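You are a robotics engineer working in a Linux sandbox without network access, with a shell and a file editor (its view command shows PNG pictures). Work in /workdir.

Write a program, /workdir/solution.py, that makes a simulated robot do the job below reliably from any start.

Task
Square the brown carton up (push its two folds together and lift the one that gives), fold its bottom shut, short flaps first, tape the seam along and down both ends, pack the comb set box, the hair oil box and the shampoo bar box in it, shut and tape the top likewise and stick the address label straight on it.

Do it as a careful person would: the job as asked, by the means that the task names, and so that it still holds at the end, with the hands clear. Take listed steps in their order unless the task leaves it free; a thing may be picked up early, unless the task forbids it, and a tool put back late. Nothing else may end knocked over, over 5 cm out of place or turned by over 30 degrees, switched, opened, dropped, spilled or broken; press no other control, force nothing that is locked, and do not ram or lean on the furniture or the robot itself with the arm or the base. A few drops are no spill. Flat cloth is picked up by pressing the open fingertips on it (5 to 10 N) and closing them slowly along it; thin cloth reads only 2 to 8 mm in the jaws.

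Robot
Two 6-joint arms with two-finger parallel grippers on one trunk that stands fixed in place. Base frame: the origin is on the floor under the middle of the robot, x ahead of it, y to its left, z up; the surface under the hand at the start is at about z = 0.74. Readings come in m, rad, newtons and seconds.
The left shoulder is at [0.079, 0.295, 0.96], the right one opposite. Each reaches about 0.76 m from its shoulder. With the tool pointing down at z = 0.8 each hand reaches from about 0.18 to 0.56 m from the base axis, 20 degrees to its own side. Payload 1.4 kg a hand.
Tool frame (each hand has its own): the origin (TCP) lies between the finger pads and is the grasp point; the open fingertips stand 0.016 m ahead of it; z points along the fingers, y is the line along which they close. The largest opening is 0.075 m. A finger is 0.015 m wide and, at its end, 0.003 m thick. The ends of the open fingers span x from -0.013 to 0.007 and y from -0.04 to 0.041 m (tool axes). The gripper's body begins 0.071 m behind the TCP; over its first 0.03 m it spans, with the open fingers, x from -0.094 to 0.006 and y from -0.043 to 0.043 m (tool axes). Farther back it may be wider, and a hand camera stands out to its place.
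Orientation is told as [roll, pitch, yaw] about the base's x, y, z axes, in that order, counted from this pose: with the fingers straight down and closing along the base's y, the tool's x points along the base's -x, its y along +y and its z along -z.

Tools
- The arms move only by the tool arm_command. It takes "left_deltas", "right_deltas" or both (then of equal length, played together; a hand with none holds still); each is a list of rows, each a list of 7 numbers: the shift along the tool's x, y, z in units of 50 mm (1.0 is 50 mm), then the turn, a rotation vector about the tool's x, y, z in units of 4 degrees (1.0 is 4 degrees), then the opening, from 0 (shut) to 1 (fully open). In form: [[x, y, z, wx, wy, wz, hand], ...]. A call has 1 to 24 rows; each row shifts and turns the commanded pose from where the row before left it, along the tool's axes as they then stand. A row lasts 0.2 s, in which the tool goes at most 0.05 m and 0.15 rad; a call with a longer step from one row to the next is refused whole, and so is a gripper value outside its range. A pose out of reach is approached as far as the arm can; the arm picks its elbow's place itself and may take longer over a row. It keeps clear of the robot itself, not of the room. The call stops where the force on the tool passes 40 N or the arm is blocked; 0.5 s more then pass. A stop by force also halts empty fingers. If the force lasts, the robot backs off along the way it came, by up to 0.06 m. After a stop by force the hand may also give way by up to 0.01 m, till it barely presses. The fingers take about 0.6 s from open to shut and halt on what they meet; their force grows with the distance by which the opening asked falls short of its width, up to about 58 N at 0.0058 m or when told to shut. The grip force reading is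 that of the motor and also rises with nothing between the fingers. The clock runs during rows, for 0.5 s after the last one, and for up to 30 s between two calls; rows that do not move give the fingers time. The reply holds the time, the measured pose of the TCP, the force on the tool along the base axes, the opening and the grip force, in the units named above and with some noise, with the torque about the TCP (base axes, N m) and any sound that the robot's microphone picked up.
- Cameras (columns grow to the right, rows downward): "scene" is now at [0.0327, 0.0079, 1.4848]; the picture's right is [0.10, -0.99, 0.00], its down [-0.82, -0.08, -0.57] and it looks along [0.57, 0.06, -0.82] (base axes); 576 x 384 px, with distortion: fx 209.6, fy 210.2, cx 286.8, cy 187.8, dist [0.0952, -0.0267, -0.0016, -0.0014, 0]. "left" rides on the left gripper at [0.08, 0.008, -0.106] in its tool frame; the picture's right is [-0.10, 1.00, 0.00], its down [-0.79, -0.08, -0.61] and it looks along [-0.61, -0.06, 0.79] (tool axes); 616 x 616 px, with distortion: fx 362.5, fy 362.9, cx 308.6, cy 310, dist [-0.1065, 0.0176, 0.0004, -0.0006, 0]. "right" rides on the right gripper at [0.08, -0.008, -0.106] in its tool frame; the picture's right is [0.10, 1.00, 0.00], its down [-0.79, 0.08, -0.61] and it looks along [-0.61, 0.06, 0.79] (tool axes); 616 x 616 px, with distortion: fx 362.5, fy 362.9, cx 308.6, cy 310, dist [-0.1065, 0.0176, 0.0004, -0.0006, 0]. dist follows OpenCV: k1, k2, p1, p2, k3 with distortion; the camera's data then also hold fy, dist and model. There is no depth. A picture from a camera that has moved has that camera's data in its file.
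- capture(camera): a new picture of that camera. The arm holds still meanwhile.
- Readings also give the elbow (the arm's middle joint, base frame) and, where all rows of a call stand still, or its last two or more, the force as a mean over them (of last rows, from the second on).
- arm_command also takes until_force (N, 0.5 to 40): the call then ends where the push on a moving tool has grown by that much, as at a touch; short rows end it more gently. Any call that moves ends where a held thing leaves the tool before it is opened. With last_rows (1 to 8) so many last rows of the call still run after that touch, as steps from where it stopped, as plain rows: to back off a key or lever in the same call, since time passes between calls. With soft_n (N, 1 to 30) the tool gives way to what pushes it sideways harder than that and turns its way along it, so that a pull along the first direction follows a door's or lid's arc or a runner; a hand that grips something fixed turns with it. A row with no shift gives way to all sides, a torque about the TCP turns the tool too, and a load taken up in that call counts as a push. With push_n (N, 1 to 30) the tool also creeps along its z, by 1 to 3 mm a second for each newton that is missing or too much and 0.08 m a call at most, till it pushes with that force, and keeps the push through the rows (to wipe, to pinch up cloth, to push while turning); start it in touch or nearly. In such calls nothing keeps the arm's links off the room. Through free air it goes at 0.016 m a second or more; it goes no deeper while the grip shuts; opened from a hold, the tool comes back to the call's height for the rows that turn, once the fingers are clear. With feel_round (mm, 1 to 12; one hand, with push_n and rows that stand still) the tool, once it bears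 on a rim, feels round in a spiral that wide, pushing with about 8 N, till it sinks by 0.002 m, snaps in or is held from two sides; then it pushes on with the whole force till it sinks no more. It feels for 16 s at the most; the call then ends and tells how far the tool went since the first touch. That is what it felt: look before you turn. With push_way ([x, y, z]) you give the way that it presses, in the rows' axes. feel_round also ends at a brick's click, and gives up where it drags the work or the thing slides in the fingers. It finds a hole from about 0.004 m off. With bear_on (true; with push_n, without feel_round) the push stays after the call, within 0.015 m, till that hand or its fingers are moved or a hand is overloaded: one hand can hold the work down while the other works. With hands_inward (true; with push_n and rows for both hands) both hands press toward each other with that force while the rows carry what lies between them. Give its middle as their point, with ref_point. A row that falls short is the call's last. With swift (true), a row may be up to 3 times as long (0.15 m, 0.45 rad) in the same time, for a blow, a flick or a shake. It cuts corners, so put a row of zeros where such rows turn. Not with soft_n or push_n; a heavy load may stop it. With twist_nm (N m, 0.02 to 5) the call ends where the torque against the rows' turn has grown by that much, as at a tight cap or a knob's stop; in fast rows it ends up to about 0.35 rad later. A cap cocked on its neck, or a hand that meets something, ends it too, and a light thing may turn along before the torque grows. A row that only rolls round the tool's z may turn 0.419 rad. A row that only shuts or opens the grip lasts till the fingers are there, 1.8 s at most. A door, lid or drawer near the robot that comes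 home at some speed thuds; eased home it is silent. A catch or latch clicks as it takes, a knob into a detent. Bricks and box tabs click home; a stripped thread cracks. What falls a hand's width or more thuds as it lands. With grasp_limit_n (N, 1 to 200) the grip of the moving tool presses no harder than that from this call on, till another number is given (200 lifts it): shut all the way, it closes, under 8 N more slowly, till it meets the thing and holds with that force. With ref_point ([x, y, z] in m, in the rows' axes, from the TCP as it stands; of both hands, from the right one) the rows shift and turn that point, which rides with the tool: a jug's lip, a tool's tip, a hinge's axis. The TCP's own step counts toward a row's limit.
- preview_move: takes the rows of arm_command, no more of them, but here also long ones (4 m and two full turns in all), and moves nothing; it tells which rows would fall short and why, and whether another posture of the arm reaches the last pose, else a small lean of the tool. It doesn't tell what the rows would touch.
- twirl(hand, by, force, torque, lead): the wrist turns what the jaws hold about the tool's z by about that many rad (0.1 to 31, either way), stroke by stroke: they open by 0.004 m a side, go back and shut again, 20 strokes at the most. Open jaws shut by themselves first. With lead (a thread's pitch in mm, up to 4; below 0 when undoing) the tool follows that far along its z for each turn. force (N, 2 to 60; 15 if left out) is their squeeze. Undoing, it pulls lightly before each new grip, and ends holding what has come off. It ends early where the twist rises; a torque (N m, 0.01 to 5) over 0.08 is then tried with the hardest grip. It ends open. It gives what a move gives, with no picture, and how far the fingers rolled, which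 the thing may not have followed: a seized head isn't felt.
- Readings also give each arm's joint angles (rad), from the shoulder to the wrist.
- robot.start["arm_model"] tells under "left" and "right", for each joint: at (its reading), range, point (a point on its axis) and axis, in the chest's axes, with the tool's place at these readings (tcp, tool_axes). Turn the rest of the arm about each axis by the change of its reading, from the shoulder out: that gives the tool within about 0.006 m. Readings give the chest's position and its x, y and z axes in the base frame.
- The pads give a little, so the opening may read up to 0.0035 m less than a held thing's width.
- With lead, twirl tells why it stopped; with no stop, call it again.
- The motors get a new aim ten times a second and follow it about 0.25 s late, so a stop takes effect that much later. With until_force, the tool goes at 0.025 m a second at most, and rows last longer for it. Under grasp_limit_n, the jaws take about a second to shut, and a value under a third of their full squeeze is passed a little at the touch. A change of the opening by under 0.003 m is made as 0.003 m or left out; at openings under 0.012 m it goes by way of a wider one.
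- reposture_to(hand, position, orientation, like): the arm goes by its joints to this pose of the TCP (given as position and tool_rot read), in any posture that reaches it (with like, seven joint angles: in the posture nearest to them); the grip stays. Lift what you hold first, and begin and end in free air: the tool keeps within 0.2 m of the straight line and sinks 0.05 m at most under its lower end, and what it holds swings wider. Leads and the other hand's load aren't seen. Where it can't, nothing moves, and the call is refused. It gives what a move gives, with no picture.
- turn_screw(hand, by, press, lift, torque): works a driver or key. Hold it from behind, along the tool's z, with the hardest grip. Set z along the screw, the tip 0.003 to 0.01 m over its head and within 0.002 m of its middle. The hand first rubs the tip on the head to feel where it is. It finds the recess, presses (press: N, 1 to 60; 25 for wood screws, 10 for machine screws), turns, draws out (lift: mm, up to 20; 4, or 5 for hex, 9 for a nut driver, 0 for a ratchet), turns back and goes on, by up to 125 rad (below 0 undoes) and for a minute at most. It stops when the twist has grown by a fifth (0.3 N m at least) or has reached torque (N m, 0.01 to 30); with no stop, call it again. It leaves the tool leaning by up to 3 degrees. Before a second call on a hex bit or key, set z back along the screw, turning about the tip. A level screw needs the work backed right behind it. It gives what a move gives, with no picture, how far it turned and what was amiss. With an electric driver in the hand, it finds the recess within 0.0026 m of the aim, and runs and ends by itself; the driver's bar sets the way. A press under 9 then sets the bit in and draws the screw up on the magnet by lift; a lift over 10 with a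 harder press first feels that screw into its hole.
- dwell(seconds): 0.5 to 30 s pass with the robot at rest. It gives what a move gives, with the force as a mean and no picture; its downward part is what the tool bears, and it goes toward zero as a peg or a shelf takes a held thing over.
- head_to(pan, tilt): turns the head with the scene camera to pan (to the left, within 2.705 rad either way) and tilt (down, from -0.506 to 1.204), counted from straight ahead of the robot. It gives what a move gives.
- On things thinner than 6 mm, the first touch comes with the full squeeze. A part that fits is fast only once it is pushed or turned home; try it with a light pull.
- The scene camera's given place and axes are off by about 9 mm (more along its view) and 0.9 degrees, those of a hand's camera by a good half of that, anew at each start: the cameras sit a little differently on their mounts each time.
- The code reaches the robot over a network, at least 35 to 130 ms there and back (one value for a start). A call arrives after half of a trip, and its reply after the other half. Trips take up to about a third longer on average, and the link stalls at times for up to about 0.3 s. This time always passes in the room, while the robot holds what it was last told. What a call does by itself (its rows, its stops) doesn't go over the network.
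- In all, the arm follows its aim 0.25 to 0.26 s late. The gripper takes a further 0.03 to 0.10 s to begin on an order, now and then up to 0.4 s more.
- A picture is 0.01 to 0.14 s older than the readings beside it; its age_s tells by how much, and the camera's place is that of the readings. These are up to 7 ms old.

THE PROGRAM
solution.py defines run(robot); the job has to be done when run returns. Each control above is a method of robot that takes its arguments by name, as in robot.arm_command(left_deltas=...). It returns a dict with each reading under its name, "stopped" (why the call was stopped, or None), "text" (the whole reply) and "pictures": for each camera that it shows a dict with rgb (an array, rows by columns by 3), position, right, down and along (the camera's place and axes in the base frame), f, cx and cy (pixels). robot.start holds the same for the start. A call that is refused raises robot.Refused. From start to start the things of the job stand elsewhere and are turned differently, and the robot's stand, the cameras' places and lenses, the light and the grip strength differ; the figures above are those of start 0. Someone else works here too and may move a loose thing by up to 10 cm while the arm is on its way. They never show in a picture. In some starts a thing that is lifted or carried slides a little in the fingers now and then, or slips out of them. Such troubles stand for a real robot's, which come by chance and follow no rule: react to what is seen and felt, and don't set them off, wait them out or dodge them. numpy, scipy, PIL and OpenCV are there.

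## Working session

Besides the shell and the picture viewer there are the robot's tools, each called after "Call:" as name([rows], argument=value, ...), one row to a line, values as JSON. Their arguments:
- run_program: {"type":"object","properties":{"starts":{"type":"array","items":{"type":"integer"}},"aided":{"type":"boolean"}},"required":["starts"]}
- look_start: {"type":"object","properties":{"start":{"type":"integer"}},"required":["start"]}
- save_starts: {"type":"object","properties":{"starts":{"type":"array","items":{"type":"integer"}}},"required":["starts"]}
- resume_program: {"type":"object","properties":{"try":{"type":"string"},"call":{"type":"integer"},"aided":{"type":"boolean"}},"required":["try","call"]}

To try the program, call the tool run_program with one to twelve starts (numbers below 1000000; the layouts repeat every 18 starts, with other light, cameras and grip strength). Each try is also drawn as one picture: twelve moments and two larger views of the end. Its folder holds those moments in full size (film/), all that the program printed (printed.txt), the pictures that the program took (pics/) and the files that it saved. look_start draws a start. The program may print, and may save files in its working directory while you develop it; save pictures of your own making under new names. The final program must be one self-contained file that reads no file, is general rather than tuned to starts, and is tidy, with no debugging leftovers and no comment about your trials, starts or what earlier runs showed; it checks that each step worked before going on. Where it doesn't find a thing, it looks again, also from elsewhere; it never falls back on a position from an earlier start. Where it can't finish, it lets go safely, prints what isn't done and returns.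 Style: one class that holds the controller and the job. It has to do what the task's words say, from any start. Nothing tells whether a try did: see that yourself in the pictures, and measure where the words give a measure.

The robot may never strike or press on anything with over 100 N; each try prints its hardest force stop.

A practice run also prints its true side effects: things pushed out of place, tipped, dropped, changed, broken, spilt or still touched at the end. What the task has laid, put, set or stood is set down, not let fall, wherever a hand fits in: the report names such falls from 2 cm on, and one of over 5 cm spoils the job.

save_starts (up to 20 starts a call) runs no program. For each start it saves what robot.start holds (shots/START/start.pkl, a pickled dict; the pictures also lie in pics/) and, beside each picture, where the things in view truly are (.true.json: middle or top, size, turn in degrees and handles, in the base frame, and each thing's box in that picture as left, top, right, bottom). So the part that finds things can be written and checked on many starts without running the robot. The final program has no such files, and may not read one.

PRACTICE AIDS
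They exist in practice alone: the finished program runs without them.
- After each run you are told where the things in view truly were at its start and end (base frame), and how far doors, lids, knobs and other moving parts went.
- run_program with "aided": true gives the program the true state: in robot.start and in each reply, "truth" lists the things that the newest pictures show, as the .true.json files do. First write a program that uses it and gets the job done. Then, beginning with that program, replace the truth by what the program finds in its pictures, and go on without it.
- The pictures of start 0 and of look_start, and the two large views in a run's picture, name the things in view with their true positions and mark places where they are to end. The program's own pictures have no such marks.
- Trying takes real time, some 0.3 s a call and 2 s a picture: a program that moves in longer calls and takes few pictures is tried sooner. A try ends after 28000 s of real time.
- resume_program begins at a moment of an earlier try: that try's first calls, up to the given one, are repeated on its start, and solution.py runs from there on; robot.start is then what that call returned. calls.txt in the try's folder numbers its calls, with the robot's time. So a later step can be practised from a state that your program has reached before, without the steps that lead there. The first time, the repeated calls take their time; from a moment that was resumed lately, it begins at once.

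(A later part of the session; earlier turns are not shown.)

```bash
cd /workdir && ls && wc -l src/*.py
```

```text
b.sh
build.sh
dev.py
exp
final.sh
l.sh
lib.py
log.txt
old
p.sh
pics
runs
shots
solution.py
src
start0
steps.py
tmp
v.sh
   263 src/00_head.py
   248 src/10_motion.py
    74 src/15_travel.py
   126 src/20_calib.py
   263 src/25_things.py
    65 src/30_survey.py
   136 src/35_look.py
   156 src/38_plan.py
   197 src/40_square.py
    82 src/45_flaps.py
   197 src/50_tape.py
   159 src/55_pack.py
   268 src/60_job.py
     4 src/90_run.py
  2238 total
```

```bash
cd /workdir && cat src/00_head.py src/38_plan.py
```

```text
"""Square up, fold, tape, pack and label a brown carton with two arms.

The robot first calibrates its arms and cameras against each other. It knows each thing as a set of boxes, whose
outline it fits to the pictures. Every step is rehearsed on that model, to choose where and how it can be done.
"""
import contextlib
import copy
import functools
import itertools
import re

import cv2
import numpy as np
from scipy.ndimage import binary_dilation, binary_fill_holes
from scipy.sparse import coo_matrix
from scipy.sparse.csgraph import connected_components
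from scipy.spatial.transform import Rotation

X, Y, Z = np.eye(3)
CORNERS = np.array(list(itertools.product((-0.5, 0.5), repeat=3)))
TABLE = 0.74
MAP, CELL = ((-0.15, 1.0), (-0.85, 0.85)), 0.004

# The robot.
HANDS = ("left", "right")
CAMERAS = HANDS + ("scene",)
SIDE = {"left": 1.0, "right": -1.0}
TOOL_DOWN = np.diag([-1.0, 1.0, -1.0])
FULL_OPENING = 0.075
TIP = np.array([-0.002, 0.0, 0.016])
JOINT_LOW = np.array([-2.583, -1.536, 0.035, -1.536, 0.035, -2.059])
JOINT_HIGH = np.array([3.019, 2.059, 3.054, 1.536, 3.107, 2.059])
JOINT_FLEX = np.array([0, 0.0012, 0, 0.0075, 0.016, 0.016])
JOINT_STIFFNESS = np.array([80.0, 80.0, 80.0, 10.0, 10.0, 10.0])
JOINT_FRICTION = np.array([0.004, 0.010, 0.010, 0.007, 0.007, 0.006])
TRUNK = ((-.07, 0, .828), (.46, .86, .076))

# Balls (x, y, z, radius) that fill the arm: a finger, from its pad; the hand, in the tool's frame; the wrist motor.
FINGER_BALLS = np.array([(-.002, .003, .011, .005), (-.008, .007, -.008, .008), (-.030, .007, -.016, .007),
                         (-.006, .011, -.032, .012), (-.055, .012, -.038, .011), (-.005, .014, -.058, .015),
                         (-.045, .014, -.060, .016), (-.080, .014, -.060, .016)])
HAND_BALLS = np.array([(-.062, 0, -.104, .038), (-.026, 0, -.104, .038), (-.044, 0, -.125, .036),
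                       (-.044, 0, -.170, .034), (.035, 0, -.122, .012), (.083, 0, -.118, .021)])
WRIST_BALLS = np.array([(.045, 0, .031), (.080, 0, .033), (.050, .045, .032)])

# How far the true robot may differ from its readings: joint offsets, arm base, camera shift and camera turn.
ARM_SPREAD = [0.01, 0.012, 0.015, 0.04, 0.03, 0.04] + [0.015] * 3 + [0.004, 0.004, 0.008] + [0.006] * 3
ERROR_SPREAD = np.array(ARM_SPREAD * 2 + [0.007, 0.007, 0.012] + [0.01] * 3)

# Joint angles (degrees, the same for both arms) that show the table from all sides, high above the things on it.
REST = (0, -17, 103, 79, 90, 0)
SURVEY = ((12, -36, 154, 27, 67, 59), (-13, -39, 124, 66, 40, 66), (14, 2, 118, 36, 86, 109),
          (30, -13, 88, 72, 75, 79), (23, 24, 95, 54, 87, 64), (42, -8, 117, 60, 106, 30),
          (25, 25, 88, 62, 88, 1), (39, -6, 146, -12, 101, -86), (6, 11, 108, 44, 76, -60),
          (22, 25, 87, 64, 89, -87), (17, 13, 86, 51, 77, -90), (20, -24, 97, 72, 95, -67))

# Places of the left wrist (the right one's are mirrored) from which the hands watch the work.
LOOKOUTS = ((0.22, 0.32, 1.2), (0.33, 0.22, 1.27), (0.30, 0.36, 1.12))

# Colours as (log red/green, log blue/green), counted from the table's.
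COLOURS = {"table": [(0, 0)], "grey": [(-.05, .17)], "brown": [(.165, -.16)], "pink": [(.2, .21)],
           "orange": [(.29, -.42), (.37, -.7), (.42, -1.0)], "yellow": [(.12, -.55), (.19, -.9), (.26, -1.3)],
           "teal": [(-.35, .15), (-.8, .17)], "red": [(.7, .05), (1.1, .03)]}
LOOKS = {"carton": ("brown",), "comb set box": ("teal",), "hair oil box": ("orange",), "shampoo bar box": ("pink",),
         "label": ("white",), "gun": ("red", "pink")}

# The things. The carton's length lies along its seam; its flaps count near, left, far, right.
LENGTH, WIDTH, HEIGHT, FLAP, BOARD = 0.240, 0.170, 0.101, 0.0845, 0.004
ANGLES = {"corner": 6, "near": 7, "left": 8, "far": 9, "right": 10}
BOXES = {"comb set box": (.048, .150, .026), "hair oil box": (.042, .125, .040), "shampoo bar box": (.054, .078, .032)}
LABEL = (.114, .076, .001)
FEEDER = ((.026, 0, -.0378), (.118, .120, .0745))
HUB, ROLLER, HANDLE, GRIP = np.array([(.039, .009, .0555), (.142, -.053, .029), (-.085, -.018, .0325), (-.06, -.018, .022)])
GUN_BALLS = np.array([(x, y, z, .013) for x, y in ((.142, -.053), (.125, -.03)) for z in (.012, .042)]
                     + [(.038 + .03 * np.cos(a), .008 + .03 * np.sin(a), .027, .028) for a in np.arange(6) * np.pi / 3]
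                     + [(x, -.018, .029, .016) for x in (-.05, -.08, -.11, -.14)])
ON_TABLE = np.array([.01, .01, 0, 0, 0, 5])
LEAFLET = (.420, .285, 18)
GUN_WEIGHT, GUN_CENTRE, GUN_HEIGHT, HANDLE_END = 4.2, np.array([.03, -.005, .027]), 0.057, 0.065

# The job. A crease springs back to a part of the angle at which it was held; boxes go to the far wall (1), the near
# wall (-1) or between the two; the fingertips reach so deep below a box's top.
SPRING, CLAMP, TAPING_GRIP = 0.675, 5.0, (180, -15)
WALL = {"comb set box": 1, "hair oil box": -1, "shampoo bar box": 0}
DEPTH = {"comb set box": 0.017, "hair oil box": 0.017, "shampoo bar box": 0.012}
ENDS, TILT = (0, 180), (0, -25, 25)
BOX_GRIP = {"along": (0, -0.015, 0.015), "lean": (16, 6, 24), "tilt": (0, -15, 15)}
MOST_STRAIN, TRIES = 8.0, 5
STANDING = ("upside down", "upright")
STATIONS = {"squaring": (0.47, -0.04, 0), "upside down": (0.42, -0.06, 12),
            "taping": (0.415, -0.075, 48), "turning": (0.41, -0.05, 5), "packing": (0.42, -0.04, 5),
            "upright": (0.45, -0.135, 6), "gun": (0.38, -0.53, 45), "flipping": (0.41, -0.42, 185),
            "aside": (0.42, 0.42, 0)}
ASKEW = np.array([0.06, 0.12, 8]) / 45
CHANGING = ("aim", "opening", "push", "load", "carried", "working_point", "held", "grasp", "things", "stance", "touched",
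            "gun_home")


def unit(v):
    v = np.asarray(v, float)
    return v / np.linalg.norm(v)


def rot(axis, degrees):
    return cv2.Rodrigues(unit(axis) * np.radians(degrees))[0]


def pose(position=(0, 0, 0), rotation=np.eye(3)):
    frame = np.eye(4)
    frame[:3, :3] = rotation
    frame[:3, 3] = position
    return frame


def on_table(x, y, yaw):
    return pose((x, y, TABLE), rot(Z, yaw))


def yaw_of(frame):
    return np.degrees(np.arctan2(frame[1, 0], frame[0, 0]))


def wrapped(degrees, period=360):
    return (degrees + period / 2) % period - period / 2


def inverse(frame):
    return pose(-frame[:3, :3].T @ frame[:3, 3], frame[:3, :3].T)


def apply(frame, points):
    return np.asarray(points, float) @ frame[:3, :3].T + frame[:3, 3]


def shifted(frame, shift):
    return pose(frame[:3, 3] + np.asarray(shift, float), frame[:3, :3])


def turn_between(a, b):
    """Rotation vector, in the axes of frame a, that turns it into frame b."""
    return Rotation.from_matrix(a[:3, :3].T @ b[:3, :3]).as_rotvec()


def blend(a, b, t):
    return pose(a[:3, 3] + t * (b[:3, 3] - a[:3, 3]), a[:3, :3] @ cv2.Rodrigues(turn_between(a, b) * t)[0])


def tool_axes(fingers, camera_side):
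    """Tool rotation with z along `fingers` and x (the camera's side) towards `camera_side`."""
    z = unit(fingers)
    x = unit(np.asarray(camera_side, float) - z * np.dot(z, camera_side))
    return np.column_stack([x, np.cross(z, x), z])


def down(yaw=0.0, lean=0.0):
    """Fingers down, turned by yaw, their tips leaning away from the camera's side by lean (degrees)."""
    return rot(Z, yaw) @ rot(Y, -lean) @ TOOL_DOWN


def tip_at(point, rotation):
    """Tool pose that puts the fingertips at a point."""
    return pose(np.asarray(point, float) - rotation @ TIP, rotation)


def touch(frame, point, rotation, force=(0, 0, 0), finger=0):
    """Waypoint with the fingertips at a point of a frame, exerting a force; finger ±1 means one open finger's tip."""
    return frame @ tip_at(point, rotation) @ pose(-0.0385 * finger * Y), frame[:3, :3] @ force


def solids(boxes):
    """Frames and sizes of a list of boxes, as two arrays."""
    return np.array([b[0] for b in boxes]).reshape(-1, 4, 4), np.array([b[1] for b in boxes], float).reshape(-1, 3)


def distances(points, frames, sizes):
    """Distance of each point from each box (negative inside)."""
    beyond = np.abs(np.einsum("mji,nmj->nmi", frames[:, :3, :3], points[:, None] - frames[:, :3, 3])) - sizes / 2
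    return np.linalg.norm(np.maximum(beyond, 0), axis=2) + np.minimum(beyond.max(axis=2), 0)


def first_hit(origin, lines, frames, sizes):
    """How far each line runs from its origin before it meets one of the boxes."""
    start = np.einsum("mji,...mj->...mi", frames[:, :3, :3], origin[..., None, :] - frames[:, :3, 3])
    along = (lines @ frames[:, :3, :3]).transpose(1, 0, 2) + 1e-12
    a, b = (-sizes / 2 - start) / along, (sizes / 2 - start) / along
    enter, leave = np.minimum(a, b).max(2), np.maximum(a, b).min(2)
    return np.where((enter <= leave) & (enter > 0), enter, np.inf).min(1, initial=np.inf)


def edge_points(sizes, step):
    """Points along the edges of boxes: the box of each, its place in that box and the edge's direction."""
    found = []
    for index, size in enumerate(sizes):
        for axis in np.flatnonzero(size > 0.008):
            count = int(size[axis] / step) + 1
            grid = [(np.arange(count) + 0.5) / count - 0.5 if i == axis else (-0.5, 0.5) for i in range(3)]
            found += [(index, *(size * p), axis) for p in itertools.product(*grid)]
    found = np.array(found)
    return found[:, 0].astype(int), found[:, 1:4], np.eye(3)[found[:, 4].astype(int)]


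def placed(frames, points):
    """Each point moved by its own frame."""
    return np.einsum("nij,nj->ni", frames[:, :3, :3], points) + frames[:, :3, 3]


def newton_step(residuals, x, nudge=1e-4):
    """One Gauss-Newton step towards the least squares of a function."""
    here = residuals(x)
    slopes = np.column_stack([(residuals(x + nudge * e) - here) / nudge for e in np.eye(len(x))])
    return -np.linalg.solve(slopes.T @ slopes, slopes.T @ here)


def minimise(cost, start, low, high, enough=-np.inf, finest=0.03):
    """Pattern search within bounds; cost(x, best) may give up as soon as it is past the best so far."""
    chance, x, best, stride = np.random.default_rng(0), start, cost(start, np.inf), 0.32
    while stride > finest and best > enough:
        before, axes = best, np.eye(len(x))
        for way in np.vstack([axes, -axes, chance.normal(size=(2 * len(x), len(x))) / 2]):
            trial = np.clip(x + stride * (high - low) * way, low, high)
            value = cost(trial, best) if best > enough and np.any(trial != x) else best
            if value < best:
                x, best = trial, value
        if before - best < 0.02 * abs(before) + 0.01:
            stride /= 2
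    return x, best


class Failed(Exception):
    """A step of the job could not be done."""


class CartonPacker:
    def __init__(self, robot):
        self.robot = robot
        self.state = robot.start
        self.chest = np.array(self.state["chest position"], float)
        self.command = {h: self.reading(h) for h in HANDS}
        self.aim = dict(self.command)
        self.opening = {h: self.width(h) for h in HANDS}
        self.push = {h: np.zeros(3) for h in HANDS}
        self.drag = {h: np.zeros(6) for h in HANDS}
        self.errors = self.split_errors(np.zeros(len(ERROR_SPREAD)))
        self.mount = {h: inverse(self.command[h]) @ self.given_frame(self.state["pictures"][h]) for h in HANDS}
        self.table_colour = {}
        self.working_point = {h: TIP for h in HANDS}
        self.load = {h: (0.0, TIP) for h in HANDS}
        self.carried = {h: np.zeros((0, 4)) for h in HANDS}
        self.things = {}
        self.colours = dict(LOOKS)
        self.fixtures = {}
        self.table_corner = None
        self.stance = "lying"
        self.held = {h: None for h in HANDS}
        self.grasp = {h: np.eye(4) for h in HANDS}
        self.gun_home = None
        self.sounds, self.lost = "", None
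        self.creased = set()
        self.last_seen = {}
        self.leeway, self.astray = 0.012, set()
        self.touched = ()
        self.rehearsing = False
        self.strains, self.tolerated = {}, np.inf

    # ------------------------------------------------------------------ rehearsal

    def strain(self, what, margin, comfort):
        """Count a margin that is less than comfortable: 1 where nothing is left of it."""
        self.strains[what] = max(self.strains.get(what, 0), max(0, 1 - margin / comfort) ** 2)
        if self.rehearsing and sum(self.strains.values()) > self.tolerated:
            raise Failed("the step is too strained")

    def judge(self, rows):
        """Go through rows in thought, minding the joints' limits and the gaps around the arms."""
        for h, listed in rows.items():
            self.strain((h, "reach"), self.reach(h, [frame for _, _, frame in listed]), 0.1)
        passed = {h: [] for h in rows}
        for row in zip(*rows.values()):
            for h, (self.opening[h], self.push[h], self.aim[h]) in zip(rows, row):
                if self.push[h].any():
                    q = self.pushing(h, self.motor_angles(h, self.aim[h]))
                    self.strain((h, "reach"), min(np.min(q - JOINT_LOW), np.min(JOINT_HIGH - q)) + 0.05, 0.1)
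            arms = {h: self.balls(h, self.aim[h], self.opening[h]) for h in HANDS}
            self.strain("arms", self.gap_between(*arms.values()) - self.leeway + 0.005, 0.015)
            for h in rows:
                self.strain((h, "body"), self.body_gap(h, self.aim[h], arms[h]), 0.012)
                passed[h].append(np.column_stack(arms[h]))
        for name, boxes in self.obstacles().items():
            for h in rows:
                balls = np.array(passed[h])
                if name in self.touched:
                    balls = balls[:, -12:]
                elif name == "table":
                    balls = balls[:, np.r_[2:8, 10:22, -12:0]]
                balls = balls.reshape(-1, 4)
                gap = np.min(distances(balls[:, :3], *solids(boxes)) - balls[:, 3:])
                self.strain((h, name), max(gap, gap / 8) if name.startswith("cloth") else gap, 0.008)

    def sweep(self, name, *places):
        """Note that a thing passes through these places; in a rehearsal, mind what it would meet there."""
        if not self.rehearsing:
            return
        frames, sizes = solids(self.parts(name, whole=True))
        part, local, _ = edge_points(sizes, 0.03)
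        local = apply(inverse(self.place(name)), placed(frames[part], local))
        points = np.vstack([apply(place, local) for place in places])
        for other, boxes in {**self.obstacles(name, "table"), "trunk": [(pose(TRUNK[0]), TRUNK[1])]}.items():
            gap = distances(points, *solids(boxes)).min()
            self.strain((name, other), min(gap, 6 * gap), 0.015)

    def stand(self, name, place):
        """Note that a thing comes to stand at a place; in a rehearsal, mind that it has room there."""
        self.put(name, place)
        self.sweep(name, place)
        self.strain((name, "table"), self.inland(place[:3, 3]) - 0.06 * (name not in BOXES) - 0.01, 0.03)

    def inland(self, point):
        """How far a point lies inside the table's near edge."""
        return apply(inverse(self.table_corner), point)[0]

    def rehearse(self, step, values, tolerated=np.inf):
        """How much a step would strain; the rehearsal is given up past what is tolerated."""
        before = {n: getattr(self, n) for n in CHANGING}
        self.__dict__.update({n: copy.copy(value) for n, value in before.items()})
        self.rehearsing, self.strains, self.tolerated = True, {}, tolerated
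        try:
            with contextlib.suppress(Failed):
                step(**values)
        finally:
            self.__dict__.update(before, rehearsing=False)
        return sum(self.strains.values())

    def plan(self, step, **settings):
        """The least strain of a step and the values for it; each setting is given as (preferred, lowest, highest)."""
        preferred, low, high = np.array(list(settings.values()), float).reshape(-1, 3).T

        def cost(x, best):
            fee = np.sum(((x - preferred) / (high - low)) ** 2)
            return fee + (self.rehearse(step, dict(zip(settings, x)), best - fee) if fee < best else 0)

        best, least = minimise(cost, preferred, low, high, enough=0.05) if settings else ((), 0)
        if 5 < least < 100:
            start, first = None, np.inf
            for x in np.random.default_rng(0).uniform(low, high, (60, len(low))):
                start, first = min((start, first), (x, cost(x, first)), key=lambda found: found[1])
            best = min((best, least), minimise(cost, start, low, high, enough=0.05), key=lambda found: found[1])[0]
        values = dict(zip(settings, best))
        return self.rehearse(step, values), values

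    def do(self, step, **settings):
        """Do a step with the values that strain least."""
        strain, values = self.plan(step, **settings)
        self.check(strain < MOST_STRAIN, "there is no room for it")
        step(**values)

    def choose(self, steps, start=None, **settings):
        """The strain, the step and the values of the first of these steps that is easy, or else of the easiest.

        With a start, the carton may first be slid to a station that is sought from there.
        """
        planned = []
        for step in steps:
            strain, values = self.plan(step, **settings)
            if start is not None and strain > 1:
                strain = min(strain, self.station(step, start, **settings)[0])
            planned.append((strain, step, values))
            if strain < 1:
                break
        return min(planned, key=lambda p: p[0])

    def usual(self, what):
        """The usual place for a step. Where the robot stands askew, it moves to the side on which the table is nearer.

        If that leaves no table under the gun, it lies along the table's edge.
        """
        place = STATIONS[what] + ASKEW * yaw_of(self.table_corner)
        if what != "gun" or self.inland((*place[:2], TABLE)) > 0:
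            return place
        along_edge = apply(inverse(self.table_corner), self.chest)[1] - 0.65
        return np.r_[apply(self.table_corner, (0.09, along_edge, 0))[:2], yaw_of(self.table_corner) - 90]

    @staticmethod
    def around(x, y, yaw, span=1.0, prefix=""):
        """Settings for a place on the table."""
        return {prefix + name: (value, value - span * reach, value + span * reach)
                for name, value, reach in (("x", x, 0.15), ("y", y, 0.15), ("yaw", yaw, 45))}

    def station(self, step, start, **settings):
        """The least strain of a step and the carton's best place for it, sought from a place (x, y, yaw)."""
        def there(x, y, yaw, **values):
            self.sweep("carton", *[blend(self.place("carton"), on_table(x, y, yaw), t) for t in (0.5, 0.75)])
            self.stand("carton", on_table(x, y, yaw))
            step(**values)

        def slid(x, y, yaw, **values):
            slide(x, y, yaw, **{name: values.pop("slide " + name) for name in ways})
            self.withdraw(self.centre("carton"))
            step(**values)

        slide, ways = self.sliding()
        strain, values = self.plan(there, **self.around(*start), **settings)
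        if self.plan(functools.partial(slide, values["x"], values["y"], values["yaw"]), **ways)[0] > 1.5:
            strain, values = self.plan(slid, **self.around(*start), **settings, **{"slide " + n: way for n, way in ways.items()})
        return strain, (values["x"], values["y"], values["yaw"])

    def make_room(self, step, start, **settings):
        """Slide the carton to a better place if it stands badly for a step."""
        strain = self.plan(step, **settings)[0]
        least, place = self.station(step, start, **settings) if strain > 1 else (strain, None)
        for _ in range(3):
            if strain < max(1, least + 0.7) or np.all(np.abs(self.things["carton"][[0, 1, 5]] - place) < (0.006, 0.008, 3)):
                return
            self.do(self.sliding()[0], **self.around(*place, 0.04), **self.sliding()[1])
            self.observe("carton")
            strain = self.plan(step, **settings)[0]

    def work(self, step, start, **settings):
        self.make_room(step, start, **settings)
        self.do(step, **settings)
```

```bash
cd /workdir && cat src/40_square.py
```

```text
    # ------------------------------------------------------------------ moving the carton

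    def sliding(self):
        """The step that slides the carton as it now is, and that step's settings."""
        if self.stance == "lying":
            return self.slide_flat, {"along": (0, -0.09, 0.09), "tilt": (14, 10, 30), "lean": (10, -20, 35)}
        return self.slide_standing, {"left": (0, -40, 60), "right": (45, -40, 60)}

    def slide_flat(self, x, y, yaw, along, tilt, lean):
        """Push the flat carton's two folds together and, so held, slide it to another place."""
        start, goal = self.place("carton"), on_table(x, y, yaw)
        places = [blend(start, goal, t) for t in (0.25, 0.5, 0.75, 1)]

        def fold(side, frame, gap=0.0, height=0.0025, force=0.0):
            point = (along, side * (LENGTH / 2 + 0.003 + gap) - WIDTH * (side < 0), height)
            return touch(frame, point, rot(X, -side * tilt) @ down(0, lean), -side * force * Y, finger=side)

        self.touched = ("carton",)
        self.sweep("carton", *places)
        for h in HANDS:
            self.travel(h, fold(SIDE[h], start, 0.008, 0.07)[0], FULL_OPENING)
        self.glance("carton")
        self.both(lambda s: fold(s, start, 0.008, 0.02))
        self.settle(*HANDS)
        self.both(lambda s: [fold(s, start, 0.007), fold(s, start), fold(s, start, force=5)], 0.3)
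        self.stand("carton", goal)
        self.both(lambda s: [fold(s, place, 0, 0.014, 6) for place in [start] + places] + [fold(s, goal, 0, 0.006, 6)], 0.4)
        self.both(lambda s: [fold(s, goal, 0, 0.006), fold(s, goal, 0.007, 0.007), fold(s, goal, 0.008, 0.06)], 0.6)

    def turn_flat(self, turn):
        """Push on the far end of the flat carton's left fold, so that it turns and its right fold comes nearer."""
        start, pivot = self.place("carton"), np.array([-0.17, -WIDTH / 2, 0])
        places = [start @ pose(pivot, rot(Z, -angle)) @ pose(-pivot) for angle in np.linspace(0, turn, 5)]

        def fold(frame, gap=0.0, height=0.003):
            return touch(frame, (0.1, LENGTH / 2 + 0.009 + gap, height), down(-90, 5))

        self.touched = ("carton",)
        self.sweep("carton", *places[1:])
        self.travel("left", fold(start, 0.012, 0.05)[0], 0.0)
        self.glance("carton")
        self.move(left=fold(start, 0.012, 0.015))
        self.settle("left")
        self.stand("carton", places[-1])
        self.move(left=[fold(start, 0.012), *map(fold, places), fold(places[-1], 0.012), fold(places[-1], 0.012, 0.05)], speed=0.4)

    @staticmethod
    def end_wall(side, frame, x, z, gap, force, lean, lift=0.0):
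        """Waypoint with closed fingertips at one of the carton's end walls."""
        rotation = rot(Y, -lean) @ (rot(X, -45) @ down(-12) if side > 0 else rot(X, 34) @ down(-26))
        return touch(frame, (x, side * (LENGTH / 2 + 0.0035 + gap), z), rotation, (0, -side * force, lift))

    def clamp(self, wall):
        """Close in on the carton from both ends; wall(side, gap, force) gives the waypoints."""
        self.touched = ("carton",)
        for h in HANDS:
            self.travel(h, wall(SIDE[h], 0.035, 0)[0], 0.0)
        self.glance("carton")
        self.both(lambda s: wall(s, 0.015, 0))
        self.settle(*HANDS)
        self.both(lambda s: wall(s, 0.002, 0), 0.3)
        self.both(lambda s: wall(s, 0.002, CLAMP), 0.5)
        self.check(abs((self.miss("left") - self.miss("right")) @ self.place("carton")[:3, 1]) < 0.012, "the carton is not between the hands")

    def slide_standing(self, x, y, yaw, left, right):
        """Hold the carton between two fingertips and slide it to another place."""
        start, height = self.place("carton"), self.rim()[2, 3] - TABLE - 0.03
        goal = on_table(x, y, yaw + np.clip(yaw - yaw_of(start), -2.5, 2.5) * (self.stance == "upright"))
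        places = [blend(start, goal, t) for t in (0.25, 0.5, 0.75, 1)]

        def wall(side, gap, force, frame=start, up=0.0):
            return self.end_wall(side, frame, 0, height + up, gap, force, left if side > 0 else right)

        self.sweep("carton", *places)
        self.clamp(wall)
        self.stand("carton", goal)
        self.both(lambda s: [wall(s, 0.002, CLAMP, place, 0.003) for place in places]
                  + [wall(s, 0.002, CLAMP, goal), wall(s, 0.002, 0, goal)], 0.5)
        self.both(lambda s: wall(s, 0.035, 0, goal))

    # ------------------------------------------------------------------ squaring up

    def pin_lip(self, lip):
        """Press on the strip by which the lower layer stands out. Its height is felt against the table's."""
        def press(x):
            self.move(left=lip(x, 0.005, 8), speed=0.25)
            return apply(self.tool("left"), TIP)[2] - TABLE

        table = press(-0.144)
        for x, rise in ((-0.131, 0.0075), (-0.128, 0.009), (-0.125, 0.006), (-0.122, 0.0105)):
            height = 0.01 if self.rehearsing else table + rise
            self.move(left=[shifted(self.aim["left"], 0.008 * Z), (lip(x - 0.013, height)[0], 0 * Z)], speed=0.5)
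            self.settle("left", tolerance=0.0008)
            self.move(left=lip(x, height), speed=0.25)
            if 0.0012 < press(x) - table < 0.0052 or self.rehearsing:
                return
        raise Failed("the lower layer is not under the finger")

    def open_up(self, to, along, tilt, lean, pitch, swing, pin):
        """Pin the lower layer, push the right fold towards the left one and lift it.

        Then, with the fingers astride that fold, hold the walls well past square, so that they spring back to square.
        """
        carton, start = self.place("carton"), self.angle("corner")

        def lip(x, z, force=0.0):
            return touch(carton, (x, pin, z), tool_axes(rot(Y, pitch) @ rot(Z, -swing) @ X, Y), -force * Z)

        def fold(angle, gap=0.0, up=0.0):
            point = (along, -LENGTH / 2 - gap, up) + rot(X, -angle) @ (-0.157 * Y)
            return touch(carton, point, rot(X, tilt) @ down(0, lean), finger=-1)

        def astride(angle, force=0.0, gap=0.0, up=0.0):
            over = 0.072 - 0.013 * np.tan(np.radians(angle - 90)) - gap
            point = (along, over - LENGTH / 2, 0.007 + up) + rot(X, -angle) @ (-WIDTH * Y)
            return touch(carton, point, rot(X, 10) @ down(0, min(lean, 25)), -force * Z, finger=1)

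        self.touched = ("carton",)
        if start < 75:
            start *= start > 10
            self.strain(("left", "edge"), self.inland(apply(carton, (-0.146, pin, 0))), 0.015)
            self.travel("left", lip(-0.147, 0.04)[0], 0.0)
            self.travel("right", fold(start, 0.023, 0.07)[0], FULL_OPENING)
            self.glance("carton")
            self.move(lip(-0.144, 0.012), fold(start, 0.023, 0.02))
            self.settle(*HANDS)
            self.pin_lip(lip)
            self.move(right=[fold(start, 0.022, 0.004), fold(start, 0.007, 0.004)], speed=0.25)
            self.move(right=[fold(a) for a in (5, 12, 25, 45, 60, 75, 90, 100) if a > start], speed=0.4)
            self.bend(corner=100)
            self.move(right=[astride(100), astride(100, 4)], speed=0.4)
            self.move(left=[lip(-0.14, 0.018), lip(-0.15, 0.04)])
        else:
            self.travel("right", astride(start, 0, 0.012, 0.05)[0], FULL_OPENING)
            self.glance("carton")
            self.move(right=[astride(start, 0, 0.012, 0.003), astride(start), astride(start, 4)], speed=0.4)
        self.move(right=[astride(a, f) for a, f in zip(np.linspace(self.angle("corner"), to, 5)[1:], (4, 3, 2, 1))], speed=0.4)
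        self.bend(corner=to)
        self.sweep("carton", carton)
        self.wait(15)
        self.bend(corner=SPRING * to)
        self.move(right=[astride(a, 0, 0, 0.002) for a in np.linspace(to, 100, 4)] + [astride(85, 0, 0, 0.01), astride(85, 0, 0.01, 0.05)], speed=0.4)

    # ------------------------------------------------------------------ turning the carton

    def stand_up(self, x, y, yaw, swing):
        """Take the lying carton by its uppermost bottom flap and stand it on its top flaps."""
        start, goal = self.place("carton") @ pose(0.135 * X), on_table(x, y, yaw) @ pose(-0.0865 * X)
        stages = [(start, 16, 0), (blend(start, goal, 0.2), 25, 0.02), (goal, 50, 0.02), (goal, 70, 0.015)]

        def flap(foot, turn, slope, back=0.0, up=0.0):
            hinge = foot @ pose(rot(Y, turn) @ (-0.185, 0, 0.1715) + up * Z, rot(Y, slope))
            return hinge @ pose(-(0.062 + back) * X, rot(Y, -90) @ down(90) @ rot(Y, -swing))

        self.touched = ("carton",)
        self.sweep("carton", *[foot @ pose(up * Z, rot(Y, turn)) @ pose(-0.135 * X) for foot, turn, up in stages])
        self.travel("right", flap(start, 0, 16, 0.05), FULL_OPENING)
        self.glance("carton")
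        self.settle("right")
        self.move(right=flap(start, 0, 16), speed=0.5)
        self.settle("right")
        self.grip("right", 0.0, 30)
        self.stance = "upside down"
        self.stand("carton", on_table(x, y, yaw))
        self.move(right=[flap(foot, turn, turn, up=up) for foot, turn, up in stages], speed=0.6)
        self.move(right=[(flap(goal, 70, 70), -2 * Z), flap(goal, 80, 72), flap(goal, 90, 74), 0 * Z], speed=0.4)
        self.grip("right", 0.05)
        self.move(right=[flap(goal, 90, 68, 0.015), flap(goal, 90, 55, 0.02, 0.05), flap(goal, 90, 50, 0.02, 0.08)])

    def roll_over(self, x, y, yaw):
        """Hold the carton between two fingertips, near its closed end, and roll it away by a quarter turn.

        The stages give its turn from upside down, where the edge that it rests on is and how hard the hands bear down.
        """
        length, goal, first = HEIGHT + FLAP + 0.001, on_table(x, y, yaw), self.stance == "upside down"
        halfway = pose((0.01 - length / 2) * X)
        stages = [(0, .0865, 0), (10, .05, 0), (20, .01, 0), (32, -.03, 0), (42, -.03, 1), (52, -.03, 1), (62, -.03, 1),
                  (72, -.03, 0), (81, -.03, 0), (90, -.03, 0), (90.1, .01, 0)] if first else \
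                 [(90.1, .01, 0), (91, .01, 3), (100, .01, 3), (110, .01, 3), (120, .01, 2.5), (130, .01, 2), (140, 0, 0),
                  (150, -.02, 0), (165, -.05, 0), (180, -.0865, 0)]
        rolled = [pose(pivot * X, rot(Y, turn)) @ pose((-0.0865, 0, -length * (turn > 90))) for turn, pivot, _ in stages]
        start = self.place("carton") @ (np.eye(4) if first else inverse(halfway))

        def wall(side, gap, force, frame=start, stage=0, up=0.0):
            (turn, _, press), (out, _, height) = stages[stage], apply(rolled[stage], (-0.066, 0, 0.164))
            return self.end_wall(side, frame, out, height + up, gap, force, (side < 0) * np.interp(turn, (90, 180), (50, 15)), -press)

        turning, own = [blend(start, goal, t) for t in (0.25, 0.5, 0.75, 1)], inverse(start @ rolled[0]) @ self.place("carton")
        self.sweep("carton", *[frame @ rolled[0] @ own for frame in turning], *[goal @ frame @ own for frame in rolled[1::2]])
        self.clamp(wall)
        self.stance = "on its side" if first else "upright"
        self.bend(corner=90, near=0, left=0, far=0, right=0)
        self.stand("carton", goal @ halfway if first else goal)
        self.both(lambda s: [wall(s, 0.002, CLAMP, place, 0, 0.004 * first) for place in turning], 0.5)
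        self.both(lambda s: [wall(s, 0.002, CLAMP, goal, i) for i in range(1, len(stages))] + [wall(s, 0.002, 0, goal, -1)], 0.5)
        self.both(lambda s: wall(s, 0.03, 0, goal, -1, 0.01))
```

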